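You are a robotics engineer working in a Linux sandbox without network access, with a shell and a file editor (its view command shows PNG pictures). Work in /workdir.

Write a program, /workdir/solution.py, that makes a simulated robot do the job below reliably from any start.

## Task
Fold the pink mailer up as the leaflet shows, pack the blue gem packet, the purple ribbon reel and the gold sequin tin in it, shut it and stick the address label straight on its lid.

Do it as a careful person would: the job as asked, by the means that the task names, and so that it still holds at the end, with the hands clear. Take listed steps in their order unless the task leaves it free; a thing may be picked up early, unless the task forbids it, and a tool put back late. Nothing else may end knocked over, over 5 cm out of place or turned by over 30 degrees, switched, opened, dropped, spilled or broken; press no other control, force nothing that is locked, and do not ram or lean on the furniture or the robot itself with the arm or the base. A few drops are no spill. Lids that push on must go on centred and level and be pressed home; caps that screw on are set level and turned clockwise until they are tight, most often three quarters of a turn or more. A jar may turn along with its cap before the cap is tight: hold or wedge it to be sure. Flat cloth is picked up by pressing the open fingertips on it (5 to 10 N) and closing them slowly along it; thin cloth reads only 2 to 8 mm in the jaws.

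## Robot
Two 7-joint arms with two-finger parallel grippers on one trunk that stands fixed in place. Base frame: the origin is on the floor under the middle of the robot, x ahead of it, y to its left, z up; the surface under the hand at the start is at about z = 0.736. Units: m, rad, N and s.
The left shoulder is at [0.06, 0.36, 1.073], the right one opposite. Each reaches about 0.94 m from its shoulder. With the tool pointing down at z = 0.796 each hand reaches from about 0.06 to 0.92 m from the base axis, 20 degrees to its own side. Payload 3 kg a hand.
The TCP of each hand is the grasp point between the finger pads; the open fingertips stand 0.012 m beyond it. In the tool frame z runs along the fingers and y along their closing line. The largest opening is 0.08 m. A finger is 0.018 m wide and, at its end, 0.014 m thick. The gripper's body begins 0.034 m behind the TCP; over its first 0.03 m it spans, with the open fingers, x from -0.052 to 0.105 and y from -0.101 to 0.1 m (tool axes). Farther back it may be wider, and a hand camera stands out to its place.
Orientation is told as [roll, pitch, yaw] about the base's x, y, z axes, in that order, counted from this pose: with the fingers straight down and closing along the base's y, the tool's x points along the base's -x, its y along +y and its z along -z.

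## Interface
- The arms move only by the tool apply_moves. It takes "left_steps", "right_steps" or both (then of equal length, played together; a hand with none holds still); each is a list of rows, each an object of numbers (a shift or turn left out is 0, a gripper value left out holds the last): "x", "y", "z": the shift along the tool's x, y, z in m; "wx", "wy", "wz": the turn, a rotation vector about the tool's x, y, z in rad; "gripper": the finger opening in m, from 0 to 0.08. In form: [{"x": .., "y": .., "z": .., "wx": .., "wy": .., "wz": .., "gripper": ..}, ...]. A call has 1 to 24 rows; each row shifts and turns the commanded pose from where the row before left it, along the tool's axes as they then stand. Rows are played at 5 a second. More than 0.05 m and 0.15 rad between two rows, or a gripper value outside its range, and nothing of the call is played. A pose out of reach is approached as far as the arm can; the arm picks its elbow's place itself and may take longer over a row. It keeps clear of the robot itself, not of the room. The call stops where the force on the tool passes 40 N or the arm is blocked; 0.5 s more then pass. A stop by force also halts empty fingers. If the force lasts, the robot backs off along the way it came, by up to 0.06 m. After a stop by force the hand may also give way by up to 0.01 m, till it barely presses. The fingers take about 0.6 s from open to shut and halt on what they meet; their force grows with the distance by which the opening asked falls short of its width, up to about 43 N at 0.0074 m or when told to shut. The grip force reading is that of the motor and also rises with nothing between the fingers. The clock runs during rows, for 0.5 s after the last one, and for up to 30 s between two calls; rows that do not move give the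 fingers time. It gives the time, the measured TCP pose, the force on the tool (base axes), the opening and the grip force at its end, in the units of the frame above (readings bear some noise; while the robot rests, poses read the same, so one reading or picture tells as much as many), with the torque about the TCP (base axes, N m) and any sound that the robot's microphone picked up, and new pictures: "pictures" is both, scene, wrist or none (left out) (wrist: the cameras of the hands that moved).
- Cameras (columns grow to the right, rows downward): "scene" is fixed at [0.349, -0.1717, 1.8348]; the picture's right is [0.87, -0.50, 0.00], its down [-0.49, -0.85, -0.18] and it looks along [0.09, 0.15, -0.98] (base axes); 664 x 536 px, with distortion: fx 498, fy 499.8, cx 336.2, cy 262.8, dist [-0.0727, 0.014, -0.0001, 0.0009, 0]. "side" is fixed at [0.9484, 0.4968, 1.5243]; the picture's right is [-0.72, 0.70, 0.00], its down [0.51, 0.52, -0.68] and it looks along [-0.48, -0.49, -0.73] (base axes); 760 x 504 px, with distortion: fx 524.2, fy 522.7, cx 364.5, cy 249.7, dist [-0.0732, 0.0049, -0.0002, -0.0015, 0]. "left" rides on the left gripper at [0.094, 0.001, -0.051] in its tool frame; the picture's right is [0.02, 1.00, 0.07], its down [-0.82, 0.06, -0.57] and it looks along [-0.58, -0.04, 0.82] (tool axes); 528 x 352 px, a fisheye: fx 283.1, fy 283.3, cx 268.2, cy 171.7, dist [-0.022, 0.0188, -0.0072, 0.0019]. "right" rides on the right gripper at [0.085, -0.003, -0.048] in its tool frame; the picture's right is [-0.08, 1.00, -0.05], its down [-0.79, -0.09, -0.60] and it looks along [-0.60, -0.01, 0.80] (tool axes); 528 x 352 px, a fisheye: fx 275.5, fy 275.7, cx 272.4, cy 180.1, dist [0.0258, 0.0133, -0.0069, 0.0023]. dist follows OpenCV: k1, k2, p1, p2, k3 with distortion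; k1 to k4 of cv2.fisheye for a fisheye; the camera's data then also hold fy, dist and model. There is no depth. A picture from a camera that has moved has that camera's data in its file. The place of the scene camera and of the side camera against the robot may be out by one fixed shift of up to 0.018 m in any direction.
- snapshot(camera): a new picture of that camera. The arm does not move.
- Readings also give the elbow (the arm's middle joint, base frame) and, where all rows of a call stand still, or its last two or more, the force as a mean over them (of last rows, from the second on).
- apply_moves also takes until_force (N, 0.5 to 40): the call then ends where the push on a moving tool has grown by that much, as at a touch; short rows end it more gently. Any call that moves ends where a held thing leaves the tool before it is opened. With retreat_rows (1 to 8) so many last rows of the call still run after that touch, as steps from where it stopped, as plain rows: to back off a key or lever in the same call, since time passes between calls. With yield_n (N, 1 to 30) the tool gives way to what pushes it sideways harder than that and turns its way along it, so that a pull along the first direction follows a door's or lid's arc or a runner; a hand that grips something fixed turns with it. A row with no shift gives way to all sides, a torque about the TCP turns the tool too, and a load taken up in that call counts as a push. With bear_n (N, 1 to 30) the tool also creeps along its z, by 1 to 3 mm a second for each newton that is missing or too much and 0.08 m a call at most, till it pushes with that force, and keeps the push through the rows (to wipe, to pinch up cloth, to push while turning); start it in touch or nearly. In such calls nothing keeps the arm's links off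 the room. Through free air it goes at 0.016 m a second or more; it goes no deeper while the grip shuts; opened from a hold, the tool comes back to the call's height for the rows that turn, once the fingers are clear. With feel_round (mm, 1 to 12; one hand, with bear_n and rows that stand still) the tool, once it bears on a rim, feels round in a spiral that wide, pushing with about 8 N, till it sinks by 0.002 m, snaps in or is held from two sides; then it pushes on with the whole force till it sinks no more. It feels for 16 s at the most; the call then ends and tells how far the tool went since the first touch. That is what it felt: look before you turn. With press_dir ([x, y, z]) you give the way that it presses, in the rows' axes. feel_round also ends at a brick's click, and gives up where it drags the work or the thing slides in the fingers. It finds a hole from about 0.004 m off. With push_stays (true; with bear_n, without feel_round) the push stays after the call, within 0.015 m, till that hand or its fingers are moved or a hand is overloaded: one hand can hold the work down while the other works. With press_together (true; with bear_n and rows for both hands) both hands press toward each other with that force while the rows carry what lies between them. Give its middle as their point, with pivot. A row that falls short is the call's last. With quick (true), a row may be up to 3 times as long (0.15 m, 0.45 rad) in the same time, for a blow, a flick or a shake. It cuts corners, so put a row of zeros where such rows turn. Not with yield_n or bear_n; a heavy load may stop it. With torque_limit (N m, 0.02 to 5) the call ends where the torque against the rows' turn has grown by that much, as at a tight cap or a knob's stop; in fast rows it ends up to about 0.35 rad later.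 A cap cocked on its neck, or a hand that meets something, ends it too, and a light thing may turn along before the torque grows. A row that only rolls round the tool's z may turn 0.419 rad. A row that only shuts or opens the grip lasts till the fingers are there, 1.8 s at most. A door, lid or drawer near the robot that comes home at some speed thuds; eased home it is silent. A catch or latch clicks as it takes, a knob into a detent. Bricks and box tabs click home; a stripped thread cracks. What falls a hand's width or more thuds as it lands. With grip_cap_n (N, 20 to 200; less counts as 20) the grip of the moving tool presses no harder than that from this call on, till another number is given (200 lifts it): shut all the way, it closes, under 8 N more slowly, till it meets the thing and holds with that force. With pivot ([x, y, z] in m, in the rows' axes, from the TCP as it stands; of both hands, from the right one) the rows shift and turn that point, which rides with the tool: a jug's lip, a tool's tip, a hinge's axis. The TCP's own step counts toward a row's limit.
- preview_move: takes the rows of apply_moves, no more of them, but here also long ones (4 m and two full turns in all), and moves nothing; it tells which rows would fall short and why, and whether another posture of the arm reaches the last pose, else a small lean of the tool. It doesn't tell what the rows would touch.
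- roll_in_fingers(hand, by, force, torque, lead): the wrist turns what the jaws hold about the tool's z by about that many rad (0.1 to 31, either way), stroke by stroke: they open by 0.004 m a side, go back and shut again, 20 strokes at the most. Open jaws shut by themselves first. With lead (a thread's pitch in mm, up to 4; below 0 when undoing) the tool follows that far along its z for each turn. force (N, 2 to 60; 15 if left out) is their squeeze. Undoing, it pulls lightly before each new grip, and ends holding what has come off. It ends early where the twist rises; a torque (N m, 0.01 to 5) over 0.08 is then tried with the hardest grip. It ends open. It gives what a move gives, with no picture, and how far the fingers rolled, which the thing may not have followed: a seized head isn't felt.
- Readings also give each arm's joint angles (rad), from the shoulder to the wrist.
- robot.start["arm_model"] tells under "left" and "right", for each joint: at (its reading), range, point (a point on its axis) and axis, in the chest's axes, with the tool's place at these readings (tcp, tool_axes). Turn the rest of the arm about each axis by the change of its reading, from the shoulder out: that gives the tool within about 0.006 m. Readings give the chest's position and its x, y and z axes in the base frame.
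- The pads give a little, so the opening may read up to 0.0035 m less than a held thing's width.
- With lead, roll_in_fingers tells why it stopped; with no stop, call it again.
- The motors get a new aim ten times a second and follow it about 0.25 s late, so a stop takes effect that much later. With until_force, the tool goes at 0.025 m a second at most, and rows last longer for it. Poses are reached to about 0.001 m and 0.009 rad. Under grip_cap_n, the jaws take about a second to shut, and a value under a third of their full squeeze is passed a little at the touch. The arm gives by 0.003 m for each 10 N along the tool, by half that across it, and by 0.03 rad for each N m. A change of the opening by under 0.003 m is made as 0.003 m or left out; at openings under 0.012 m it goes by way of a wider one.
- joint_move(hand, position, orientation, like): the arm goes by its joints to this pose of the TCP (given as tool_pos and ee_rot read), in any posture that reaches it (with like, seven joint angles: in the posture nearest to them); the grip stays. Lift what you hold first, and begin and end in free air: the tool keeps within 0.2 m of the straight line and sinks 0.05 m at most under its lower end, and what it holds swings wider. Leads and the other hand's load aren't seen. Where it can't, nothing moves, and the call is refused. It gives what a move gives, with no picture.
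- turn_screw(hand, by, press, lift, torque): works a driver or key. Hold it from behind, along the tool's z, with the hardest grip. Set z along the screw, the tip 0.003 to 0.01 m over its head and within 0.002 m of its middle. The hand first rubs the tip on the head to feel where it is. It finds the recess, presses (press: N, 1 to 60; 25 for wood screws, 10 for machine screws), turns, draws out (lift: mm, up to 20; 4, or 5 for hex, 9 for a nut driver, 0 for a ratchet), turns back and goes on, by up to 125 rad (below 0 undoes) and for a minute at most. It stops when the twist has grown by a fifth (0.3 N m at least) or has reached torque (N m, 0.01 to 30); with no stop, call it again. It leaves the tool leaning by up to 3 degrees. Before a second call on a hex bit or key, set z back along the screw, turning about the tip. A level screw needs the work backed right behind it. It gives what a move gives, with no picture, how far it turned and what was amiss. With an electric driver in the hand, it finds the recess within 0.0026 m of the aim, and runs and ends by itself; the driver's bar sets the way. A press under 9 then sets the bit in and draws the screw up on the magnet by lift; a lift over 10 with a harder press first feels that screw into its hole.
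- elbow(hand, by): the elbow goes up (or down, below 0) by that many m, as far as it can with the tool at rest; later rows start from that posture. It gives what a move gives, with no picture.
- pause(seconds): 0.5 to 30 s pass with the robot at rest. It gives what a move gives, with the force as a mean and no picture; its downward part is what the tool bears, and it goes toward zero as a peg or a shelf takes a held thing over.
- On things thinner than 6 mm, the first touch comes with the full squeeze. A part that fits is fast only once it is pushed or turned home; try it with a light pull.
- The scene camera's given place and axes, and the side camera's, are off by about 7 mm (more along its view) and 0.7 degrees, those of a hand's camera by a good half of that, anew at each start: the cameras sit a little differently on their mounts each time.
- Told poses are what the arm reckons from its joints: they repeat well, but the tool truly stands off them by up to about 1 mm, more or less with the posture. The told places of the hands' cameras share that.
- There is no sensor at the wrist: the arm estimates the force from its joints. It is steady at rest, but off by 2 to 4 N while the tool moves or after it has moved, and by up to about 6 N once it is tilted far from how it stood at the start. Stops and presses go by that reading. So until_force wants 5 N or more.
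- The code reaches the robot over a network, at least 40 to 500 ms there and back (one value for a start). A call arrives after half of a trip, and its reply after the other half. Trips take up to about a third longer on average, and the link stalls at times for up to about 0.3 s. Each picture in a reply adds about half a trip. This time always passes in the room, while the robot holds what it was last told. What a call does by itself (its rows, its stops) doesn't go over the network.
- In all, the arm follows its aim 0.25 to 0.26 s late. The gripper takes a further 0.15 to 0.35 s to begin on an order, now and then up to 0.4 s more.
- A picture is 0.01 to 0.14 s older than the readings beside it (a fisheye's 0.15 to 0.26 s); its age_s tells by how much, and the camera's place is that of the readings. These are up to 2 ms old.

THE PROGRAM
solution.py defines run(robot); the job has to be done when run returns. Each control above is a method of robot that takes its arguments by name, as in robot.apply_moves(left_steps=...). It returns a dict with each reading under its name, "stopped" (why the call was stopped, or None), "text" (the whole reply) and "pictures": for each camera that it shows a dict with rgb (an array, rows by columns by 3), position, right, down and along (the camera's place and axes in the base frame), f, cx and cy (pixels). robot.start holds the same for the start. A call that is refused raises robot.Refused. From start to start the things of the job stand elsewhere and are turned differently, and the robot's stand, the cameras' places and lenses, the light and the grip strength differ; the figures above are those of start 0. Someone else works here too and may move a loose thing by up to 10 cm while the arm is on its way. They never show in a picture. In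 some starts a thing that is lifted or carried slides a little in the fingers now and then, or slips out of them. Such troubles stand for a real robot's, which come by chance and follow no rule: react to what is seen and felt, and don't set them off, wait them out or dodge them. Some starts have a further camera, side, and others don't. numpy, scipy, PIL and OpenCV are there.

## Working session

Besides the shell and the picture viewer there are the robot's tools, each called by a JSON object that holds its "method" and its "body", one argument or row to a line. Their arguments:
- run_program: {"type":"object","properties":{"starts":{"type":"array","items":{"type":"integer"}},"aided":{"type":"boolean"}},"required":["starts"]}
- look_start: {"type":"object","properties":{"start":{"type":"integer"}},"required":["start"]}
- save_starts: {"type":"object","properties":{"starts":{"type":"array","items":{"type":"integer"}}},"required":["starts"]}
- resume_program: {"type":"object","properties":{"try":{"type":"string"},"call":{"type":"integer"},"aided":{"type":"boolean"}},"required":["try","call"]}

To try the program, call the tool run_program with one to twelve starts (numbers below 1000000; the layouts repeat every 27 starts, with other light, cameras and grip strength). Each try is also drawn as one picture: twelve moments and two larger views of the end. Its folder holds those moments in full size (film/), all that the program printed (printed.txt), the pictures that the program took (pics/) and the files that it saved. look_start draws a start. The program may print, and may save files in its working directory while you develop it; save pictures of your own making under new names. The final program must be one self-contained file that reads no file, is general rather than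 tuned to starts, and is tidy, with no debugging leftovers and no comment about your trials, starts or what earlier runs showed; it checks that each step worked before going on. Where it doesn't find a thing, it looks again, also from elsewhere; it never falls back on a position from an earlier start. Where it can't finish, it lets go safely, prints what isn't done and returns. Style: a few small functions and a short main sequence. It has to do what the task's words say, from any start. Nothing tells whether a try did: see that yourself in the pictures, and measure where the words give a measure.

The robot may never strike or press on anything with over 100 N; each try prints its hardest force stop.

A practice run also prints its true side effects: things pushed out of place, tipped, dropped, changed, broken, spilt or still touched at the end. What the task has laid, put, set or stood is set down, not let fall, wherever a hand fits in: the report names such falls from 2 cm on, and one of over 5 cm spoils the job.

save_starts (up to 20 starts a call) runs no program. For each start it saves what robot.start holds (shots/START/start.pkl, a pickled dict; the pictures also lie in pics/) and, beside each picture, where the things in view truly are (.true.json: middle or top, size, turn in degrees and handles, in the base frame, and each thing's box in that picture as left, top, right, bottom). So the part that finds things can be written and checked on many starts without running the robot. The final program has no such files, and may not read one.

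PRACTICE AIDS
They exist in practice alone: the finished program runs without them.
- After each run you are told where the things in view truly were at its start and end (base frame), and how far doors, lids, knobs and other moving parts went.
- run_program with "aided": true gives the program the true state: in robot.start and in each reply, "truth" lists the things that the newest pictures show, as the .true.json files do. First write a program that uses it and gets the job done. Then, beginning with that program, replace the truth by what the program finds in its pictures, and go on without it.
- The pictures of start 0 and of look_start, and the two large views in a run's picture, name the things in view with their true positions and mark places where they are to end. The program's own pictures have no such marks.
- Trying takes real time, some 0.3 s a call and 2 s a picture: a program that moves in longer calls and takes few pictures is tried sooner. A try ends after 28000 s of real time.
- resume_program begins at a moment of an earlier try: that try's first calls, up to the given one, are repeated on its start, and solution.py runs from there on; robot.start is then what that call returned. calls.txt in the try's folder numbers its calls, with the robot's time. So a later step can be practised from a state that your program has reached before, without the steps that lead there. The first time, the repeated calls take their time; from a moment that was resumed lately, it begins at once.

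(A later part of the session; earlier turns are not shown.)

View /workdir/v/a.png

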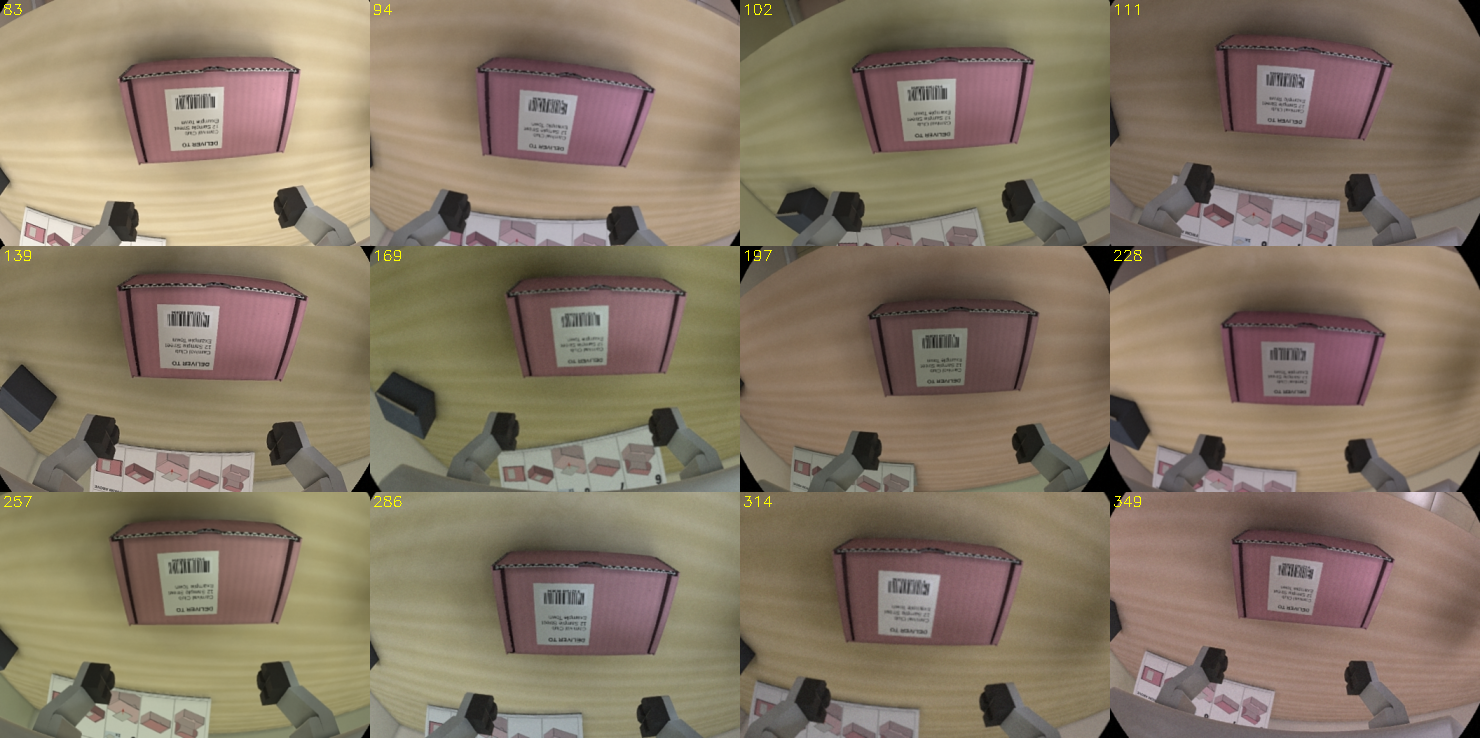

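{"method": "run_program", "body": {
  "starts": [405,433,464,492,522,550,578,639,667,752,780,809]
}}

```text
start 405: the program ran to its end; ended at 1239 s after 568 calls; force stops 1, the hardest at 40 N; side effects: none; picture: runs/094_start405/film.png
truly, at the start (base frame, m): pink mailer middle [0.497, 0.017, 0.738], turned -55.0 degrees; blue gem packet middle [0.398, 0.312, 0.744], turned 179.0 degrees; pink mailer inside top [0.501, 0.019, 0.739], turned -55.0 degrees; purple ribbon reel middle [0.68, 0.342, 0.744], turned -160.0 degrees; gold sequin tin middle [0.426, -0.312, 0.745], turned 132.0 degrees; address label middle [0.43, -0.425, 0.812], turned -87.0 degrees; pink mailer right front ear middle [0.493, -0.117, 0.738], turned to -0.0 degrees (shut 90.0, open 0.0); pink mailer right inner wall middle [0.604, -0.135, 0.738], turned to -0.0 degrees (shut 90.0, open 0.0); pink mailer right wall top middle [0.585, -0.108, 0.738], turned to -0.0 degrees (shut 90.0, open 0.0); pink mailer right outer wall middle [0.566, -0.08, 0.738], turned to -0.0 degrees (shut 90.0, open 0.0); pink mailer left lid wing middle [0.573, 0.192, 0.738], turned to 0.0 degrees (shut 90.0, open 0.0); pink mailer left back ear middle [0.502, 0.151, 0.738], turned to 0.0 degrees (shut 90.0, open 0.0); pink mailer front wall middle [0.431, -0.03, 0.738], turned to 0.0 degrees (shut 90.0, open 0.0); label feeder middle [0.478, -0.422, 0.774], turned -87.0 degrees; pink mailer right back ear middle [0.625, -0.025, 0.738], turned to 0.0 degrees (shut 90.0, open 0.0); pink mailer lid middle [0.63, 0.11, 0.738], turned to -0.0 degrees (shut 90.0, open 0.0)
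truly, at the end (base frame, m): pink mailer middle [0.487, 0.05, 0.738], turned -92.0 degrees; blue gem packet middle [0.489, 0.02, 0.747], turned 176.0 degrees; pink mailer inside top [0.491, 0.049, 0.739], turned -92.0 degrees; purple ribbon reel middle [0.485, 0.076, 0.747], turned -163.0 degrees; gold sequin tin middle [0.48, 0.025, 0.764], turned -155.0 degrees; address label middle [0.487, 0.032, 0.798], turned -91.0 degrees; label feeder middle [0.478, -0.422, 0.774], turned -87.0 degrees; pink mailer right wall top middle [0.483, -0.036, 0.799], turned to 88.5 degrees (shut 90.0, open 0.0); pink mailer left wall top middle [0.49, 0.135, 0.799], turned to 89.3 degrees (shut 90.0, open 0.0); pink mailer right outer wall middle [0.483, -0.039, 0.769], turned to 89.5 degrees (shut 90.0, open 0.0); pink mailer left outer wall middle [0.491, 0.138, 0.769], turned to 89.5 degrees (shut 90.0, open 0.0); pink mailer right back ear middle [0.511, -0.037, 0.767], turned to 89.5 degrees (shut 90.0, open 0.0); pink mailer right inner wall middle [0.483, -0.032, 0.769], turned to 90.9 degrees (shut 90.0, open 0.0); pink mailer right lid wing middle [0.485, -0.026, 0.774], turned to 93.2 degrees (shut 90.0, open 0.0); pink mailer left back ear middle [0.519, 0.133, 0.767], turned to 89.5 degrees (shut 90.0, open 0.0); pink mailer left inner wall middle [0.49, 0.131, 0.769], turned to 90.0 degrees (shut 90.0, open 0.0)
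truly, parts that move: pink mailer right front ear turns from 90 (shut) to 0 (open) degrees: -0 at the start, -60.5 to 151.9 on the way, 89.4 at the end; pink mailer right inner wall turns from 90 (shut) to 0 (open) degrees: -0 at the start, -0 to 138.3 on the way, 90.9 at the end; pink mailer right wall top turns from 90 (shut) to 0 (open) degrees: -0 at the start, -2.2 to 89.9 on the way, 88.5 at the end; pink mailer right outer wall turns from 90 (shut) to 0 (open) degrees: -0 at the start, -0.1 to 90.6 on the way, 89.5 at the end; pink mailer left lid wing turns from 90 (shut) to 0 (open) degrees: 0 at the start, 0 to 156.7 on the way, 93.2 at the end; pink mailer left back ear turns from 90 (shut) to 0 (open) degrees: 0 at the start, 0 to 148.9 on the way, 89.5 at the end; pink mailer front wall turns from 90 (shut) to 0 (open) degrees: 0 at the start, 0 to 155.5 on the way, 89.3 at the end; pink mailer right back ear turns from 90 (shut) to 0 (open) degrees: 0 at the start, 0 to 149.4 on the way, 89.5 at the end

start 433: the program ran to its end; ended at 1297 s after 567 calls; force stops 3, the hardest at 40 N; side effects: none; picture: runs/094_start433/film.png
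truly, at the start (base frame, m): pink mailer middle [0.533, 0.043, 0.745], turned -125.0 degrees; blue gem packet middle [0.558, 0.312, 0.751], turned -156.0 degrees; pink mailer inside top [0.536, 0.04, 0.747], turned -125.0 degrees; purple ribbon reel middle [0.384, 0.16, 0.751], turned 108.0 degrees; gold sequin tin middle [0.429, -0.326, 0.751], turned -64.0 degrees; address label middle [0.574, -0.403, 0.819], turned -93.0 degrees; pink mailer right inner wall middle [0.427, -0.11, 0.745], turned to -0.0 degrees (shut 90.0, open 0.0); pink mailer right wall top middle [0.446, -0.083, 0.745], turned to -0.0 degrees (shut 90.0, open 0.0); label feeder middle [0.621, -0.405, 0.781], turned -93.0 degrees; pink mailer right back ear middle [0.538, -0.092, 0.745], turned to 0.0 degrees (shut 90.0, open 0.0); pink mailer right outer wall middle [0.465, -0.055, 0.745], turned to -0.0 degrees (shut 90.0, open 0.0); pink mailer right lid wing middle [0.61, -0.131, 0.745], turned to 0.0 degrees (shut 90.0, open 0.0); pink mailer left inner wall middle [0.638, 0.196, 0.745], turned to -0.0 degrees (shut 90.0, open 0.0); pink mailer left wall top middle [0.619, 0.168, 0.745], turned to -0.0 degrees (shut 90.0, open 0.0); pink mailer right front ear middle [0.405, 0.0, 0.745], turned to -0.0 degrees (shut 90.0, open 0.0); pink mailer left front ear middle [0.527, 0.177, 0.745], turned to -0.0 degrees (shut 90.0, open 0.0)
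truly, at the end (base frame, m): pink mailer middle [0.485, 0.032, 0.745], turned -94.0 degrees; blue gem packet middle [0.485, 0.002, 0.754], turned 176.0 degrees; pink mailer inside top [0.489, 0.032, 0.747], turned -94.0 degrees; purple ribbon reel middle [0.485, 0.06, 0.754], turned 135.0 degrees; gold sequin tin middle [0.481, 0.006, 0.77], turned -67.0 degrees; address label middle [0.483, 0.008, 0.806], turned -94.0 degrees; label feeder middle [0.621, -0.405, 0.781], turned -93.0 degrees; pink mailer right wall top middle [0.479, -0.053, 0.806], turned to 88.4 degrees (shut 90.0, open 0.0); pink mailer right outer wall middle [0.479, -0.056, 0.776], turned to 89.5 degrees (shut 90.0, open 0.0); pink mailer right back ear middle [0.507, -0.055, 0.774], turned to 89.5 degrees (shut 90.0, open 0.0); pink mailer right lid wing middle [0.481, -0.044, 0.782], turned to 92.7 degrees (shut 90.0, open 0.0); pink mailer right inner wall middle [0.479, -0.049, 0.777], turned to 90.9 degrees (shut 90.0, open 0.0); pink mailer left wall top middle [0.491, 0.117, 0.806], turned to 90.3 degrees (shut 90.0, open 0.0); pink mailer right front ear middle [0.45, -0.051, 0.774], turned to 89.4 degrees (shut 90.0, open 0.0); pink mailer left outer wall middle [0.491, 0.12, 0.776], turned to 89.5 degrees (shut 90.0, open 0.0); pink mailer left back ear middle [0.519, 0.115, 0.774], turned to 89.5 degrees (shut 90.0, open 0.0)
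truly, parts that move: pink mailer right inner wall turns from 90 (shut) to 0 (open) degrees: -0 at the start, -0 to 138.2 on the way, 90.9 at the end; pink mailer right wall top turns from 90 (shut) to 0 (open) degrees: -0 at the start, -2.4 to 89.9 on the way, 88.4 at the end; pink mailer right back ear turns from 90 (shut) to 0 (open) degrees: 0 at the start, -0.1 to 149.4 on the way, 89.5 at the end; pink mailer right outer wall turns from 90 (shut) to 0 (open) degrees: -0 at the start, -0.2 to 90.6 on the way, 89.5 at the end; pink mailer right lid wing turns from 90 (shut) to 0 (open) degrees: 0 at the start, -0.9 to 157.3 on the way, 92.7 at the end; pink mailer left inner wall turns from 90 (shut) to 0 (open) degrees: -0 at the start, -0 to 140.9 on the way, 89 at the end; pink mailer left wall top turns from 90 (shut) to 0 (open) degrees: -0 at the start, -2.3 to 91.9 on the way, 90.3 at the end; pink mailer right front ear turns from 90 (shut) to 0 (open) degrees: -0 at the start, -52.3 to 152.5 on the way, 89.4 at the end

start 464: the program ran to its end; ended at 1294 s after 581 calls; force stops 1, the hardest at 40 N; side effects: none; picture: runs/094_start464/film.png
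truly, at the start (base frame, m): pink mailer middle [0.513, -0.018, 0.75], turned -72.0 degrees; blue gem packet middle [0.488, 0.286, 0.757], turned -156.0 degrees; pink mailer inside top [0.516, -0.016, 0.752], turned -72.0 degrees; purple ribbon reel middle [0.604, 0.199, 0.757], turned 106.0 degrees; gold sequin tin middle [0.747, -0.2, 0.757], turned -126.0 degrees; address label middle [0.558, -0.419, 0.824], turned -54.0 degrees; label feeder middle [0.597, -0.391, 0.786], turned -54.0 degrees; pink mailer left inner wall middle [0.454, 0.159, 0.75], turned to -0.0 degrees (shut 90.0, open 0.0); pink mailer right inner wall middle [0.572, -0.194, 0.75], turned to -0.0 degrees (shut 90.0, open 0.0); pink mailer left back ear middle [0.555, 0.11, 0.75], turned to 0.0 degrees (shut 90.0, open 0.0); pink mailer left wall top middle [0.464, 0.127, 0.75], turned to -0.0 degrees (shut 90.0, open 0.0); pink mailer right wall top middle [0.561, -0.162, 0.75], turned to -0.0 degrees (shut 90.0, open 0.0); pink mailer left lid wing middle [0.635, 0.128, 0.75], turned to 0.0 degrees (shut 90.0, open 0.0); pink mailer left outer wall middle [0.475, 0.095, 0.75], turned to -0.0 degrees (shut 90.0, open 0.0); pink mailer right outer wall middle [0.55, -0.13, 0.75], turned to -0.0 degrees (shut 90.0, open 0.0); pink mailer right front ear middle [0.47, -0.145, 0.75], turned to -0.0 degrees (shut 90.0, open 0.0)
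truly, at the end (base frame, m): pink mailer middle [0.541, 0.058, 0.75], turned -97.0 degrees; blue gem packet middle [0.542, 0.03, 0.76], turned 175.0 degrees; pink mailer inside top [0.545, 0.058, 0.752], turned -97.0 degrees; purple ribbon reel middle [0.542, 0.091, 0.76], turned 111.0 degrees; gold sequin tin middle [0.536, 0.04, 0.776], turned -131.0 degrees; address label middle [0.541, 0.041, 0.811], turned -92.0 degrees; label feeder middle [0.597, -0.391, 0.786], turned -54.0 degrees; pink mailer left wall top middle [0.551, 0.143, 0.811], turned to 89.3 degrees (shut 90.0, open 0.0); pink mailer right wall top middle [0.531, -0.026, 0.811], turned to 88.5 degrees (shut 90.0, open 0.0); pink mailer left front ear middle [0.522, 0.146, 0.779], turned to 89.4 degrees (shut 90.0, open 0.0); pink mailer left outer wall middle [0.551, 0.146, 0.781], turned to 89.5 degrees (shut 90.0, open 0.0); pink mailer left inner wall middle [0.55, 0.139, 0.782], turned to 90.0 degrees (shut 90.0, open 0.0); pink mailer left lid wing middle [0.551, 0.134, 0.787], turned to 92.6 degrees (shut 90.0, open 0.0); pink mailer left back ear middle [0.579, 0.14, 0.779], turned to 89.5 degrees (shut 90.0, open 0.0); pink mailer right outer wall middle [0.531, -0.029, 0.781], turned to 89.5 degrees (shut 90.0, open 0.0); pink mailer right back ear middle [0.56, -0.029, 0.779], turned to 89.5 degrees (shut 90.0, open 0.0)
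truly, parts that move: pink mailer left inner wall turns from 90 (shut) to 0 (open) degrees: -0 at the start, -0 to 141 on the way, 90 at the end; pink mailer right inner wall turns from 90 (shut) to 0 (open) degrees: -0 at the start, -0 to 139.2 on the way, 90.9 at the end; pink mailer left back ear turns from 90 (shut) to 0 (open) degrees: 0 at the start, 0 to 149.3 on the way, 89.5 at the end; pink mailer left wall top turns from 90 (shut) to 0 (open) degrees: -0 at the start, -2.2 to 90.8 on the way, 89.3 at the end; pink mailer right wall top turns from 90 (shut) to 0 (open) degrees: -0 at the start, -2.3 to 89.8 on the way, 88.5 at the end; pink mailer left lid wing turns from 90 (shut) to 0 (open) degrees: 0 at the start, 0 to 156.7 on the way, 92.6 at the end; pink mailer left outer wall turns from 90 (shut) to 0 (open) degrees: -0 at the start, -0 to 90.5 on the way, 89.5 at the end; pink mailer right outer wall turns from 90 (shut) to 0 (open) degrees: -0 at the start, -0.3 to 90.5 on the way, 89.5 at the end

start 492: the program ran to its end; ended at 1361 s after 543 calls; force stops 1, the hardest at 40 N; side effects: none; picture: runs/094_start492/film.png
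truly, at the start (base frame, m): pink mailer middle [0.555, 0.057, 0.744], turned -159.0 degrees; blue gem packet middle [0.532, 0.376, 0.751], turned 179.0 degrees; pink mailer inside top [0.556, 0.053, 0.746], turned -159.0 degrees; purple ribbon reel middle [0.636, 0.303, 0.751], turned -22.0 degrees; gold sequin tin middle [0.451, -0.402, 0.751], turned 130.0 degrees; address label middle [0.543, -0.385, 0.818], turned -99.0 degrees; label feeder middle [0.591, -0.392, 0.78], turned -99.0 degrees; pink mailer tuck flap middle [0.64, -0.166, 0.744], turned to -0.0 degrees (shut 90.0, open 0.0); pink mailer front wall middle [0.526, 0.134, 0.744], turned to 0.0 degrees (shut 90.0, open 0.0); pink mailer left front ear middle [0.626, 0.171, 0.744], turned to -0.0 degrees (shut 90.0, open 0.0); pink mailer right lid wing middle [0.52, -0.13, 0.744], turned to 0.0 degrees (shut 90.0, open 0.0); pink mailer lid middle [0.612, -0.095, 0.744], turned to -0.0 degrees (shut 90.0, open 0.0); pink mailer left outer wall middle [0.666, 0.1, 0.744], turned to -0.0 degrees (shut 90.0, open 0.0); pink mailer right front ear middle [0.426, 0.094, 0.744], turned to -0.0 degrees (shut 90.0, open 0.0); pink mailer left wall top middle [0.698, 0.112, 0.744], turned to -0.0 degrees (shut 90.0, open 0.0); pink mailer left inner wall middle [0.728, 0.123, 0.744], turned to -0.0 degrees (shut 90.0, open 0.0)
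truly, at the end (base frame, m): pink mailer middle [0.579, 0.046, 0.744], turned -94.0 degrees; blue gem packet middle [0.578, 0.017, 0.754], turned 176.0 degrees; pink mailer inside top [0.583, 0.046, 0.746], turned -94.0 degrees; purple ribbon reel middle [0.577, 0.076, 0.754], turned -19.0 degrees; gold sequin tin middle [0.573, 0.025, 0.769], turned 126.0 degrees; address label middle [0.579, 0.026, 0.805], turned -94.0 degrees; label feeder middle [0.591, -0.392, 0.78], turned -99.0 degrees; pink mailer right wall top middle [0.573, -0.039, 0.806], turned to 89.1 degrees (shut 90.0, open 0.0); pink mailer left wall top middle [0.584, 0.131, 0.806], turned to 90.2 degrees (shut 90.0, open 0.0); pink mailer right outer wall middle [0.573, -0.042, 0.775], turned to 89.5 degrees (shut 90.0, open 0.0); pink mailer right front ear middle [0.544, -0.037, 0.774], turned to 89.4 degrees (shut 90.0, open 0.0); pink mailer right lid wing middle [0.575, -0.031, 0.781], turned to 90.1 degrees (shut 90.0, open 0.0); pink mailer right inner wall middle [0.574, -0.035, 0.776], turned to 90.2 degrees (shut 90.0, open 0.0); pink mailer left front ear middle [0.555, 0.133, 0.774], turned to 89.4 degrees (shut 90.0, open 0.0); pink mailer left outer wall middle [0.585, 0.134, 0.775], turned to 89.5 degrees (shut 90.0, open 0.0); pink mailer right back ear middle [0.602, -0.041, 0.773], turned to 89.5 degrees (shut 90.0, open 0.0)
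truly, parts that move: pink mailer tuck flap turns from 90 (shut) to 0 (open) degrees: -0 at the start, -0 to 114.7 on the way, 88.1 at the end; pink mailer front wall turns from 90 (shut) to 0 (open) degrees: 0 at the start, 0 to 151.2 on the way, 89.3 at the end; pink mailer left front ear turns from 90 (shut) to 0 (open) degrees: -0 at the start, -45.5 to 153.5 on the way, 89.4 at the end; pink mailer right lid wing turns from 90 (shut) to 0 (open) degrees: 0 at the start, -1.3 to 152.2 on the way, 90.1 at the end; pink mailer lid turns from 90 (shut) to 0 (open) degrees: -0 at the start, -17.9 to 91.5 on the way, 91.5 at the end; pink mailer left outer wall turns from 90 (shut) to 0 (open) degrees: -0 at the start, -0 to 90.5 on the way, 89.5 at the end; pink mailer right front ear turns from 90 (shut) to 0 (open) degrees: -0 at the start, -45.5 to 150.6 on the way, 89.4 at the end; pink mailer left wall top turns from 90 (shut) to 0 (open) degrees: -0 at the start, -2.2 to 91.7 on the way, 90.2 at the end

start 522: the program ran to its end; ended at 1274 s after 599 calls; force stops 1, the hardest at 40 N; side effects: none; picture: runs/094_start522/film.png
truly, at the start (base frame, m): pink mailer middle [0.648, -0.022, 0.735], turned -32.0 degrees; blue gem packet middle [0.583, 0.23, 0.742], turned -100.0 degrees; pink mailer inside top [0.65, -0.018, 0.736], turned -32.0 degrees; purple ribbon reel middle [0.491, -0.168, 0.742], turned -60.0 degrees; gold sequin tin middle [0.476, 0.348, 0.741], turned -130.0 degrees; address label middle [0.614, -0.337, 0.809], turned -84.0 degrees; label feeder middle [0.661, -0.333, 0.771], turned -84.0 degrees; pink mailer left lid wing middle [0.648, 0.169, 0.735], turned to 0.0 degrees (shut 90.0, open 0.0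); pink mailer left back ear middle [0.598, 0.103, 0.735], turned to 0.0 degrees (shut 90.0, open 0.0); pink mailer right front ear middle [0.697, -0.147, 0.735], turned to -0.0 degrees (shut 90.0, open 0.0); pink mailer front wall middle [0.605, -0.091, 0.735], turned to 0.0 degrees (shut 90.0, open 0.0); pink mailer left inner wall middle [0.489, 0.076, 0.735], turned to -0.0 degrees (shut 90.0, open 0.0); pink mailer left wall top middle [0.517, 0.058, 0.735], turned to -0.0 degrees (shut 90.0, open 0.0); pink mailer tuck flap middle [0.773, 0.182, 0.735], turned to -0.0 degrees (shut 90.0, open 0.0); pink mailer lid middle [0.733, 0.117, 0.735], turned to -0.0 degrees (shut 90.0, open 0.0); pink mailer left outer wall middle [0.546, 0.041, 0.735], turned to -0.0 degrees (shut 90.0, open 0.0)
truly, at the end (base frame, m): pink mailer middle [0.538, 0.09, 0.735], turned -92.0 degrees; blue gem packet middle [0.54, 0.063, 0.745], turned -2.0 degrees; pink mailer inside top [0.542, 0.089, 0.736], turned -92.0 degrees; purple ribbon reel middle [0.535, 0.12, 0.745], turned -73.0 degrees; gold sequin tin middle [0.535, 0.067, 0.761], turned -123.0 degrees; address label middle [0.536, 0.065, 0.795], turned -93.0 degrees; label feeder middle [0.661, -0.333, 0.771], turned -84.0 degrees; pink mailer left wall top middle [0.542, 0.175, 0.796], turned to 89.7 degrees (shut 90.0, open 0.0); pink mailer left outer wall middle [0.542, 0.178, 0.766], turned to 89.5 degrees (shut 90.0, open 0.0); pink mailer left front ear middle [0.512, 0.176, 0.764], turned to 89.4 degrees (shut 90.0, open 0.0); pink mailer left lid wing middle [0.543, 0.166, 0.771], turned to 92.3 degrees (shut 90.0, open 0.0); pink mailer left inner wall middle [0.541, 0.171, 0.766], turned to 89.6 degrees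 (shut 90.0, open 0.0); pink mailer left back ear middle [0.57, 0.174, 0.763], turned to 89.5 degrees (shut 90.0, open 0.0); pink mailer right wall top middle [0.535, 0.004, 0.796], turned to 88.6 degrees (shut 90.0, open 0.0); pink mailer lid middle [0.539, 0.09, 0.794], turned to 91.5 degrees (shut 90.0, open 0.0); pink mailer right outer wall middle [0.535, 0.001, 0.766], turned to 89.5 degrees (shut 90.0, open 0.0)
truly, parts that move: pink mailer left lid wing turns from 90 (shut) to 0 (open) degrees: 0 at the start, 0 to 155.6 on the way, 92.3 at the end; pink mailer left back ear turns from 90 (shut) to 0 (open) degrees: 0 at the start, -0.1 to 151 on the way, 89.5 at the end; pink mailer right front ear turns from 90 (shut) to 0 (open) degrees: -0 at the start, -54.2 to 153.2 on the way, 89.4 at the end; pink mailer front wall turns from 90 (shut) to 0 (open) degrees: 0 at the start, 0 to 153.6 on the way, 89.3 at the end; pink mailer left inner wall turns from 90 (shut) to 0 (open) degrees: -0 at the start, -0 to 141.1 on the way, 89.6 at the end; pink mailer left wall top turns from 90 (shut) to 0 (open) degrees: -0 at the start, -2.2 to 91.4 on the way, 89.7 at the end; pink mailer tuck flap turns from 90 (shut) to 0 (open) degrees: -0 at the start, -0 to 117 on the way, 88.1 at the end; pink mailer lid turns from 90 (shut) to 0 (open) degrees: -0 at the start, -16.4 to 91.5 on the way, 91.5 at the end

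start 550: the program ran to its end; ended at 1425 s after 633 calls; force stops 1, the hardest at 40 N; side effects: none; picture: runs/094_start550/film.png
truly, at the start (base frame, m): pink mailer middle [0.619, -0.013, 0.736], turned 63.0 degrees; blue gem packet middle [0.46, 0.301, 0.742], turned 180.0 degrees; pink mailer inside top [0.616, -0.011, 0.738], turned 63.0 degrees; purple ribbon reel middle [0.699, 0.274, 0.742], turned -104.0 degrees; gold sequin tin middle [0.539, -0.262, 0.742], turned -31.0 degrees; address label middle [0.578, -0.371, 0.81], turned -83.0 degrees; pink mailer left inner wall middle [0.536, -0.179, 0.736], turned to -0.0 degrees (shut 90.0, open 0.0); pink mailer left wall top middle [0.551, -0.15, 0.736], turned to -0.0 degrees (shut 90.0, open 0.0); label feeder middle [0.626, -0.365, 0.772], turned -83.0 degrees; pink mailer left outer wall middle [0.566, -0.12, 0.736], turned to -0.0 degrees (shut 90.0, open 0.0); pink mailer left front ear middle [0.643, -0.145, 0.736], turned to -0.0 degrees (shut 90.0, open 0.0); pink mailer right lid wing middle [0.519, 0.149, 0.736], turned to 0.0 degrees (shut 90.0, open 0.0); pink mailer right back ear middle [0.596, 0.119, 0.736], turned to 0.0 degrees (shut 90.0, open 0.0); pink mailer left back ear middle [0.499, -0.073, 0.736], turned to 0.0 degrees (shut 90.0, open 0.0); pink mailer right wall top middle [0.688, 0.123, 0.736], turned to -0.0 degrees (shut 90.0, open 0.0); pink mailer right outer wall middle [0.673, 0.093, 0.736], turned to -0.0 degrees (shut 90.0, open 0.0)
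truly, at the end (base frame, m): pink mailer middle [0.572, 0.129, 0.736], turned -93.0 degrees; blue gem packet middle [0.576, 0.103, 0.745], turned 178.0 degrees; pink mailer inside top [0.576, 0.129, 0.738], turned -93.0 degrees; purple ribbon reel middle [0.573, 0.161, 0.745], turned -98.0 degrees; gold sequin tin middle [0.569, 0.108, 0.76], turned 26.0 degrees; address label middle [0.571, 0.111, 0.797], turned -94.0 degrees; pink mailer left wall top middle [0.576, 0.214, 0.797], turned to 89.9 degrees (shut 90.0, open 0.0); label feeder middle [0.626, -0.365, 0.772], turned -83.0 degrees; pink mailer left front ear middle [0.547, 0.216, 0.766], turned to 89.4 degrees (shut 90.0, open 0.0); pink mailer left outer wall middle [0.576, 0.218, 0.767], turned to 89.5 degrees (shut 90.0, open 0.0); pink mailer left lid wing middle [0.577, 0.205, 0.773], turned to 92.0 degrees (shut 90.0, open 0.0); pink mailer left inner wall middle [0.576, 0.211, 0.768], turned to 89.4 degrees (shut 90.0, open 0.0); pink mailer left back ear middle [0.604, 0.213, 0.765], turned to 89.5 degrees (shut 90.0, open 0.0); pink mailer lid middle [0.572, 0.129, 0.795], turned to 91.5 degrees (shut 90.0, open 0.0); pink mailer front wall middle [0.52, 0.132, 0.766], turned to 89.3 degrees (shut 90.0, open 0.0); pink mailer tuck flap middle [0.523, 0.132, 0.766], turned to 88.1 degrees (shut 90.0, open 0.0)
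truly, parts that move: pink mailer left inner wall turns from 90 (shut) to 0 (open) degrees: -0 at the start, -0.1 to 140.8 on the way, 89.4 at the end; pink mailer left wall top turns from 90 (shut) to 0 (open) degrees: -0 at the start, -2.2 to 91.5 on the way, 89.9 at the end; pink mailer left outer wall turns from 90 (shut) to 0 (open) degrees: -0 at the start, -0.1 to 90.5 on the way, 89.5 at the end; pink mailer left front ear turns from 90 (shut) to 0 (open) degrees: -0 at the start, -51 to 153.1 on the way, 89.4 at the end; pink mailer right lid wing turns from 90 (shut) to 0 (open) degrees: 0 at the start, -0.5 to 155.4 on the way, 92.3 at the end; pink mailer right back ear turns from 90 (shut) to 0 (open) degrees: 0 at the start, -0.1 to 148.3 on the way, 89.5 at the end; pink mailer left back ear turns from 90 (shut) to 0 (open) degrees: 0 at the start, 0 to 150.7 on the way, 89.5 at the end; pink mailer right wall top turns from 90 (shut) to 0 (open) degrees: -0 at the start, -0 to 89.6 on the way, 89.1 at the end

start 578: the program ran to its end; ended at 1327 s after 570 calls; force stops 1, the hardest at 40 N; side effects: none; picture: runs/094_start578/film.png
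truly, at the start (base frame, m): pink mailer middle [0.454, -0.038, 0.743], turned -133.0 degrees; blue gem packet middle [0.533, 0.221, 0.75], turned 127.0 degrees; pink mailer inside top [0.457, -0.041, 0.744], turned -133.0 degrees; purple ribbon reel middle [0.364, -0.334, 0.75], turned 108.0 degrees; gold sequin tin middle [0.418, 0.139, 0.75], turned 69.0 degrees; address label middle [0.5, -0.435, 0.817], turned -95.0 degrees; pink mailer left front ear middle [0.469, 0.096, 0.743], turned to -0.0 degrees (shut 90.0, open 0.0); pink mailer left outer wall middle [0.536, 0.049, 0.743], turned to -0.0 degrees (shut 90.0, open 0.0); pink mailer left wall top middle [0.559, 0.074, 0.743], turned to -0.0 degrees (shut 90.0, open 0.0); pink mailer front wall middle [0.395, 0.018, 0.743], turned to 0.0 degrees (shut 90.0, open 0.0); pink mailer left inner wall middle [0.581, 0.098, 0.743], turned to -0.0 degrees (shut 90.0, open 0.0); pink mailer left back ear middle [0.587, -0.014, 0.743], turned to 0.0 degrees (shut 90.0, open 0.0); pink mailer back wall middle [0.515, -0.094, 0.743], turned to -0.0 degrees (shut 90.0, open 0.0); label feeder middle [0.548, -0.439, 0.779], turned -95.0 degrees; pink mailer right lid wing middle [0.506, -0.221, 0.743], turned to 0.0 degrees (shut 90.0, open 0.0); pink mailer right back ear middle [0.44, -0.172, 0.743], turned to 0.0 degrees (shut 90.0, open 0.0)
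truly, at the end (base frame, m): pink mailer middle [0.424, 0.036, 0.743], turned -94.0 degrees; blue gem packet middle [0.422, 0.007, 0.753], turned 176.0 degrees; pink mailer inside top [0.428, 0.036, 0.744], turned -94.0 degrees; purple ribbon reel middle [0.424, 0.065, 0.753], turned 102.0 degrees; gold sequin tin middle [0.418, 0.014, 0.77], turned 96.0 degrees; address label middle [0.424, 0.019, 0.803], turned -89.0 degrees; label feeder middle [0.548, -0.439, 0.779], turned -95.0 degrees; pink mailer right wall top middle [0.418, -0.049, 0.804], turned to 88.6 degrees (shut 90.0, open 0.0); pink mailer right back ear middle [0.446, -0.051, 0.772], turned to 89.5 degrees (shut 90.0, open 0.0); pink mailer left wall top middle [0.43, 0.121, 0.804], turned to 88.8 degrees (shut 90.0, open 0.0); pink mailer right outer wall middle [0.418, -0.052, 0.774], turned to 89.5 degrees (shut 90.0, open 0.0); pink mailer right lid wing middle [0.42, -0.04, 0.779], turned to 91.9 degrees (shut 90.0, open 0.0); pink mailer right inner wall middle [0.418, -0.045, 0.774], turned to 90.8 degrees (shut 90.0, open 0.0); pink mailer right front ear middle [0.389, -0.047, 0.772], turned to 89.4 degrees (shut 90.0, open 0.0); pink mailer left back ear middle [0.458, 0.119, 0.772], turned to 89.5 degrees (shut 90.0, open 0.0); pink mailer left outer wall middle [0.43, 0.125, 0.774], turned to 89.5 degrees (shut 90.0, open 0.0)
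truly, parts that move: pink mailer left front ear turns from 90 (shut) to 0 (open) degrees: -0 at the start, -55.4 to 149.5 on the way, 89.4 at the end; pink mailer left outer wall turns from 90 (shut) to 0 (open) degrees: -0 at the start, -0 to 90.5 on the way, 89.5 at the end; pink mailer left wall top turns from 90 (shut) to 0 (open) degrees: -0 at the start, -2.4 to 90.5 on the way, 88.8 at the end; pink mailer front wall turns from 90 (shut) to 0 (open) degrees: 0 at the start, 0 to 154 on the way, 89.3 at the end; pink mailer left inner wall turns from 90 (shut) to 0 (open) degrees: -0 at the start, -0 to 141.1 on the way, 90.5 at the end; pink mailer left back ear turns from 90 (shut) to 0 (open) degrees: 0 at the start, 0 to 151 on the way, 89.5 at the end; pink mailer back wall turns from 90 (shut) to 0 (open) degrees: -0 at the start, -0 to 91.2 on the way, 91.1 at the end; pink mailer right lid wing turns from 90 (shut) to 0 (open) degrees: 0 at the start, -1.3 to 154.1 on the way, 91.9 at the end

start 639: the program ran to its end; ended at 1173 s after 566 calls; force stops 1, the hardest at 40 N; side effects: none; picture: runs/094_start639/film.png
truly, at the start (base frame, m): pink mailer middle [0.391, -0.017, 0.74], turned -94.0 degrees; blue gem packet middle [0.441, 0.283, 0.747], turned -132.0 degrees; pink mailer inside top [0.395, -0.018, 0.742], turned -94.0 degrees; purple ribbon reel middle [0.578, 0.132, 0.747], turned 93.0 degrees; gold sequin tin middle [0.461, -0.262, 0.747], turned 133.0 degrees; address label middle [0.634, -0.308, 0.814], turned -69.0 degrees; label feeder middle [0.678, -0.29, 0.776], turned -69.0 degrees; pink mailer right lid wing middle [0.547, -0.126, 0.74], turned to 0.0 degrees (shut 90.0, open 0.0);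 pink mailer right back ear middle [0.465, -0.13, 0.74], turned to 0.0 degrees (shut 90.0, open 0.0); pink mailer right inner wall middle [0.38, -0.203, 0.74], turned to -0.0 degrees (shut 90.0, open 0.0); pink mailer right wall top middle [0.382, -0.17, 0.74], turned to -0.0 degrees (shut 90.0, open 0.0); pink mailer lid middle [0.553, -0.027, 0.74], turned to -0.0 degrees (shut 90.0, open 0.0); pink mailer right outer wall middle [0.384, -0.136, 0.74], turned to -0.0 degrees (shut 90.0, open 0.0); pink mailer tuck flap middle [0.63, -0.032, 0.74], turned to -0.0 degrees (shut 90.0, open 0.0); pink mailer left inner wall middle [0.403, 0.168, 0.74], turned to -0.0 degrees (shut 90.0, open 0.0); pink mailer left back ear middle [0.478, 0.085, 0.74], turned to 0.0 degrees (shut 90.0, open 0.0)
truly, at the end (base frame, m): pink mailer middle [0.446, 0.058, 0.74], turned -93.0 degrees; blue gem packet middle [0.445, 0.029, 0.75], turned 175.0 degrees; pink mailer inside top [0.45, 0.058, 0.742], turned -93.0 degrees; purple ribbon reel middle [0.444, 0.088, 0.75], turned 103.0 degrees; gold sequin tin middle [0.443, 0.035, 0.766], turned 130.0 degrees; address label middle [0.446, 0.04, 0.801], turned -91.0 degrees; label feeder middle [0.678, -0.291, 0.776], turned -68.0 degrees; pink mailer left wall top middle [0.451, 0.143, 0.801], turned to 89.4 degrees (shut 90.0, open 0.0); pink mailer right wall top middle [0.441, -0.027, 0.801], turned to 87.9 degrees (shut 90.0, open 0.0); pink mailer left outer wall middle [0.451, 0.146, 0.771], turned to 89.5 degrees (shut 90.0, open 0.0); pink mailer left back ear middle [0.479, 0.141, 0.769], turned to 89.5 degrees (shut 90.0, open 0.0); pink mailer left lid wing middle [0.451, 0.133, 0.777], turned to 93.3 degrees (shut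 90.0, open 0.0); pink mailer left inner wall middle [0.45, 0.139, 0.772], turned to 89.9 degrees (shut 90.0, open 0.0); pink mailer left front ear middle [0.421, 0.145, 0.77], turned to 89.4 degrees (shut 90.0, open 0.0); pink mailer right back ear middle [0.469, -0.029, 0.769], turned to 89.5 degrees (shut 90.0, open 0.0); pink mailer right outer wall middle [0.441, -0.031, 0.771], turned to 89.5 degrees (shut 90.0, open 0.0)
truly, parts that move: pink mailer right lid wing turns from 90 (shut) to 0 (open) degrees: 0 at the start, 0 to 153.9 on the way, 91.5 at the end; pink mailer right back ear turns from 90 (shut) to 0 (open) degrees: 0 at the start, -0.1 to 150.2 on the way, 89.5 at the end; pink mailer right inner wall turns from 90 (shut) to 0 (open) degrees: -0 at the start, -0 to 140.3 on the way, 91.5 at the end; pink mailer right wall top turns from 90 (shut) to 0 (open) degrees: -0 at the start, -2.3 to 89.6 on the way, 87.9 at the end; pink mailer lid turns from 90 (shut) to 0 (open) degrees: -0 at the start, -16.3 to 91.5 on the way, 91.5 at the end; pink mailer right outer wall turns from 90 (shut) to 0 (open) degrees: -0 at the start, -0.2 to 90.5 on the way, 89.5 at the end; pink mailer tuck flap turns from 90 (shut) to 0 (open) degrees: -0 at the start, -0 to 114.6 on the way, 88.1 at the end; pink mailer left inner wall turns from 90 (shut) to 0 (open) degrees: -0 at the start, -0 to 139.6 on the way, 89.9 at the end

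start 667: the program ran to its end; ended at 1196 s after 579 calls; force stops 1, the hardest at 40 N; side effects: none; picture: runs/094_start667/film.png
truly, at the start (base frame, m): pink mailer middle [0.461, -0.071, 0.734], turned -57.0 degrees; blue gem packet middle [0.386, -0.305, 0.741], turned 139.0 degrees; pink mailer inside top [0.465, -0.069, 0.736], turned -57.0 degrees; purple ribbon reel middle [0.377, 0.307, 0.74], turned -34.0 degrees; gold sequin tin middle [0.54, 0.347, 0.741], turned 87.0 degrees; address label middle [0.497, -0.369, 0.808], turned -126.0 degrees; label feeder middle [0.536, -0.397, 0.77], turned -126.0 degrees; pink mailer right inner wall middle [0.563, -0.227, 0.734], turned to -0.0 degrees (shut 90.0, open 0.0); pink mailer right wall top middle [0.545, -0.199, 0.734], turned to -0.0 degrees (shut 90.0, open 0.0); pink mailer right front ear middle [0.452, -0.205, 0.734], turned to -0.0 degrees (shut 90.0, open 0.0); pink mailer right outer wall middle [0.526, -0.171, 0.734], turned to -0.0 degrees (shut 90.0, open 0.0); pink mailer left lid wing middle [0.544, 0.101, 0.734], turned to 0.0 degrees (shut 90.0, open 0.0); pink mailer left back ear middle [0.471, 0.063, 0.734], turned to 0.0 degrees (shut 90.0, open 0.0); pink mailer right back ear middle [0.587, -0.117, 0.734], turned to 0.0 degrees (shut 90.0, open 0.0); pink mailer lid middle [0.598, 0.018, 0.734], turned to -0.0 degrees (shut 90.0, open 0.0); pink mailer front wall middle [0.393, -0.115, 0.734], turned to 0.0 degrees (shut 90.0, open 0.0)
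truly, at the end (base frame, m): pink mailer middle [0.481, 0.053, 0.734], turned -92.0 degrees; blue gem packet middle [0.48, 0.021, 0.744], turned 179.0 degrees; pink mailer inside top [0.485, 0.053, 0.736], turned -92.0 degrees; purple ribbon reel middle [0.478, 0.079, 0.743], turned -24.0 degrees; gold sequin tin middle [0.475, 0.023, 0.761], turned 88.0 degrees; address label middle [0.481, 0.029, 0.795], turned -92.0 degrees; label feeder middle [0.535, -0.4, 0.77], turned -124.0 degrees; pink mailer left wall top middle [0.485, 0.138, 0.795], turned to 90.1 degrees (shut 90.0, open 0.0); pink mailer right wall top middle [0.478, -0.033, 0.795], turned to 88.0 degrees (shut 90.0, open 0.0); pink mailer left outer wall middle [0.485, 0.141, 0.765], turned to 89.5 degrees (shut 90.0, open 0.0); pink mailer left back ear middle [0.513, 0.137, 0.763], turned to 89.5 degrees (shut 90.0, open 0.0); pink mailer right outer wall middle [0.478, -0.036, 0.765], turned to 89.5 degrees (shut 90.0, open 0.0); pink mailer left lid wing middle [0.486, 0.128, 0.771], turned to 93.5 degrees (shut 90.0, open 0.0); pink mailer left inner wall middle [0.484, 0.134, 0.766], turned to 89.2 degrees (shut 90.0, open 0.0); pink mailer right back ear middle [0.507, -0.033, 0.763], turned to 89.5 degrees (shut 90.0, open 0.0); pink mailer left front ear middle [0.455, 0.139, 0.764], turned to 89.4 degrees (shut 90.0, open 0.0)
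truly, parts that move: pink mailer right inner wall turns from 90 (shut) to 0 (open) degrees: -0 at the start, -0 to 139.9 on the way, 91.3 at the end; pink mailer right wall top turns from 90 (shut) to 0 (open) degrees: -0 at the start, -2.3 to 89.5 on the way, 88 at the end; pink mailer right front ear turns from 90 (shut) to 0 (open) degrees: -0 at the start, -59.9 to 152.3 on the way, 89.4 at the end; pink mailer right outer wall turns from 90 (shut) to 0 (open) degrees: -0 at the start, -0.2 to 90.5 on the way, 89.5 at the end; pink mailer left lid wing turns from 90 (shut) to 0 (open) degrees: 0 at the start, 0 to 157.5 on the way, 93.5 at the end; pink mailer left back ear turns from 90 (shut) to 0 (open) degrees: 0 at the start, 0 to 150.3 on the way, 89.5 at the end; pink mailer right back ear turns from 90 (shut) to 0 (open) degrees: 0 at the start, 0 to 148.2 on the way, 89.5 at the end; pink mailer lid turns from 90 (shut) to 0 (open) degrees: -0 at the start, -16.3 to 91.5 on the way, 91.5 at the end

start 752: the program ran to its end; ended at 1337 s after 619 calls; force stops 3, the hardest at 40 N; side effects: none; picture: runs/094_start752/film.png
truly, at the start (base frame, m): pink mailer middle [0.573, 0.062, 0.749], turned -37.0 degrees; blue gem packet middle [0.681, 0.338, 0.755], turned -20.0 degrees; pink mailer inside top [0.575, 0.065, 0.75], turned -37.0 degrees; purple ribbon reel middle [0.501, -0.261, 0.755], turned 35.0 degrees; gold sequin tin middle [0.543, 0.379, 0.755], turned 124.0 degrees; address label middle [0.724, -0.194, 0.823], turned -112.0 degrees; label feeder middle [0.768, -0.212, 0.785], turned -112.0 degrees; pink mailer right front ear middle [0.611, -0.067, 0.749], turned to -0.0 degrees (shut 90.0, open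 0.0); pink mailer left inner wall middle [0.424, 0.174, 0.749], turned to -0.0 degrees (shut 90.0, open 0.0); pink mailer right inner wall middle [0.722, -0.049, 0.749], turned to -0.0 degrees (shut 90.0, open 0.0); pink mailer left back ear middle [0.535, 0.191, 0.749], turned to 0.0 degrees (shut 90.0, open 0.0); pink mailer right wall top middle [0.695, -0.029, 0.749], turned to -0.0 degrees (shut 90.0, open 0.0); pink mailer left wall top middle [0.451, 0.154, 0.749], turned to -0.0 degrees (shut 90.0, open 0.0); pink mailer left lid wing middle [0.591, 0.252, 0.749], turned to 0.0 degrees (shut 90.0, open 0.0); pink mailer right outer wall middle [0.668, -0.009, 0.749], turned to -0.0 degrees (shut 90.0, open 0.0); pink mailer left outer wall middle [0.478, 0.134, 0.749], turned to -0.0 degrees (shut 90.0, open 0.0)
truly, at the end (base frame, m): pink mailer middle [0.567, 0.095, 0.749], turned -92.0 degrees; blue gem packet middle [0.569, 0.066, 0.758], turned -1.0 degrees; pink mailer inside top [0.571, 0.095, 0.75], turned -92.0 degrees; purple ribbon reel middle [0.565, 0.125, 0.758], turned 33.0 degrees; gold sequin tin middle [0.564, 0.072, 0.773], turned 129.0 degrees; address label middle [0.568, 0.079, 0.809], turned -87.0 degrees; pink mailer left wall top middle [0.569, 0.18, 0.81], turned to 90.1 degrees (shut 90.0, open 0.0); pink mailer left front ear middle [0.54, 0.181, 0.778], turned to 89.4 degrees (shut 90.0, open 0.0); pink mailer left outer wall middle [0.569, 0.184, 0.78], turned to 89.5 degrees (shut 90.0, open 0.0); pink mailer left lid wing middle [0.57, 0.171, 0.785], turned to 91.9 degrees (shut 90.0, open 0.0); pink mailer left inner wall middle [0.569, 0.176, 0.78], turned to 89.2 degrees (shut 90.0, open 0.0); pink mailer left back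 ear middle [0.597, 0.179, 0.777], turned to 89.5 degrees (shut 90.0, open 0.0); label feeder middle [0.768, -0.212, 0.785], turned -112.0 degrees; pink mailer lid middle [0.567, 0.095, 0.808], turned to 91.5 degrees (shut 90.0, open 0.0); pink mailer right wall top middle [0.564, 0.01, 0.81], turned to 89.4 degrees (shut 90.0, open 0.0); pink mailer front wall middle [0.515, 0.097, 0.779], turned to 89.3 degrees (shut 90.0, open 0.0)
truly, parts that move: pink mailer right front ear turns from 90 (shut) to 0 (open) degrees: -0 at the start, -52.7 to 154.6 on the way, 89.4 at the end; pink mailer left inner wall turns from 90 (shut) to 0 (open) degrees: -0 at the start, -0.1 to 141 on the way, 89.2 at the end; pink mailer right inner wall turns from 90 (shut) to 0 (open) degrees: -0 at the start, -0 to 136.7 on the way, 89.9 at the end; pink mailer left back ear turns from 90 (shut) to 0 (open) degrees: 0 at the start, 0 to 149.4 on the way, 89.5 at the end; pink mailer right wall top turns from 90 (shut) to 0 (open) degrees: -0 at the start, -0 to 90.9 on the way, 89.4 at the end; pink mailer left wall top turns from 90 (shut) to 0 (open) degrees: -0 at the start, -2.2 to 91.6 on the way, 90.1 at the end; pink mailer left lid wing turns from 90 (shut) to 0 (open) degrees: 0 at the start, 0 to 156.2 on the way, 91.9 at the end; pink mailer right outer wall turns from 90 (shut) to 0 (open) degrees: -0 at the start, -0.2 to 90.6 on the way, 89.5 at the end

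start 780: the program ran to its end; ended at 1267 s after 631 calls; force stops 0; side effects: none; picture: runs/094_start780/film.png
truly, at the start (base frame, m): pink mailer middle [0.497, -0.116, 0.749], turned -131.0 degrees; blue gem packet middle [0.442, 0.131, 0.755], turned -132.0 degrees; pink mailer inside top [0.5, -0.118, 0.75], turned -131.0 degrees; purple ribbon reel middle [0.458, 0.242, 0.755], turned -147.0 degrees; gold sequin tin middle [0.389, -0.376, 0.756], turned 8.0 degrees; address label middle [0.518, -0.456, 0.822], turned -111.0 degrees; pink mailer left front ear middle [0.507, 0.018, 0.749], turned to -0.0 degrees (shut 90.0, open 0.0); label feeder middle [0.563, -0.474, 0.785], turned -111.0 degrees; pink mailer left outer wall middle [0.575, -0.026, 0.749], turned to -0.0 degrees (shut 90.0, open 0.0); pink mailer left wall top middle [0.597, 0.0, 0.749], turned to -0.0 degrees (shut 90.0, open 0.0); pink mailer front wall middle [0.436, -0.062, 0.749], turned to 0.0 degrees (shut 90.0, open 0.0); pink mailer left inner wall middle [0.619, 0.024, 0.749], turned to -0.0 degrees (shut 90.0, open 0.0); pink mailer right lid wing middle [0.555, -0.297, 0.749], turned to 0.0 degrees (shut 90.0, open 0.0); pink mailer left back ear middle [0.628, -0.088, 0.749], turned to 0.0 degrees (shut 90.0, open 0.0); pink mailer tuck flap middle [0.678, -0.273, 0.749], turned to -0.0 degrees (shut 90.0, open 0.0); pink mailer right front ear middle [0.366, -0.144, 0.749], turned to -0.0 degrees (shut 90.0, open 0.0)
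truly, at the end (base frame, m): pink mailer middle [0.467, 0.061, 0.749], turned -94.0 degrees; blue gem packet middle [0.466, 0.028, 0.758], turned 177.0 degrees; pink mailer inside top [0.471, 0.061, 0.75], turned -94.0 degrees; purple ribbon reel middle [0.465, 0.087, 0.758], turned -131.0 degrees; gold sequin tin middle [0.46, 0.035, 0.774], turned 5.0 degrees; address label middle [0.466, 0.042, 0.809], turned -95.0 degrees; label feeder middle [0.563, -0.474, 0.785], turned -111.0 degrees; pink mailer left wall top middle [0.473, 0.146, 0.81], turned to 90.2 degrees (shut 90.0, open 0.0); pink mailer right wall top middle [0.462, -0.024, 0.81], turned to 88.7 degrees (shut 90.0, open 0.0); pink mailer left outer wall middle [0.473, 0.149, 0.779], turned to 89.5 degrees (shut 90.0, open 0.0); pink mailer left back ear middle [0.501, 0.144, 0.777], turned to 89.5 degrees (shut 90.0, open 0.0); pink mailer left inner wall middle [0.473, 0.142, 0.78], turned to 89.1 degrees (shut 90.0, open 0.0); pink mailer left lid wing middle [0.474, 0.136, 0.785], turned to 93.8 degrees (shut 90.0, open 0.0); pink mailer left front ear middle [0.444, 0.148, 0.778], turned to 89.4 degrees (shut 90.0, open 0.0); pink mailer right back ear middle [0.49, -0.026, 0.777], turned to 89.5 degrees (shut 90.0, open 0.0); pink mailer right outer wall middle [0.462, -0.027, 0.779], turned to 89.5 degrees (shut 90.0, open 0.0)
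truly, parts that move: pink mailer left front ear turns from 90 (shut) to 0 (open) degrees: -0 at the start, -64.1 to 151.8 on the way, 89.4 at the end; pink mailer left outer wall turns from 90 (shut) to 0 (open) degrees: -0 at the start, -0 to 90.5 on the way, 89.5 at the end; pink mailer left wall top turns from 90 (shut) to 0 (open) degrees: -0 at the start, -2.3 to 91.7 on the way, 90.2 at the end; pink mailer front wall turns from 90 (shut) to 0 (open) degrees: 0 at the start, 0 to 156.6 on the way, 89.3 at the end; pink mailer left inner wall turns from 90 (shut) to 0 (open) degrees: -0 at the start, -0 to 141.2 on the way, 89.1 at the end; pink mailer right lid wing turns from 90 (shut) to 0 (open) degrees: 0 at the start, 0 to 155.9 on the way, 92.8 at the end; pink mailer left back ear turns from 90 (shut) to 0 (open) degrees: 0 at the start, 0 to 151 on the way, 89.5 at the end; pink mailer tuck flap turns from 90 (shut) to 0 (open) degrees: -0 at the start, -0.4 to 114.1 on the way, 88.1 at the end

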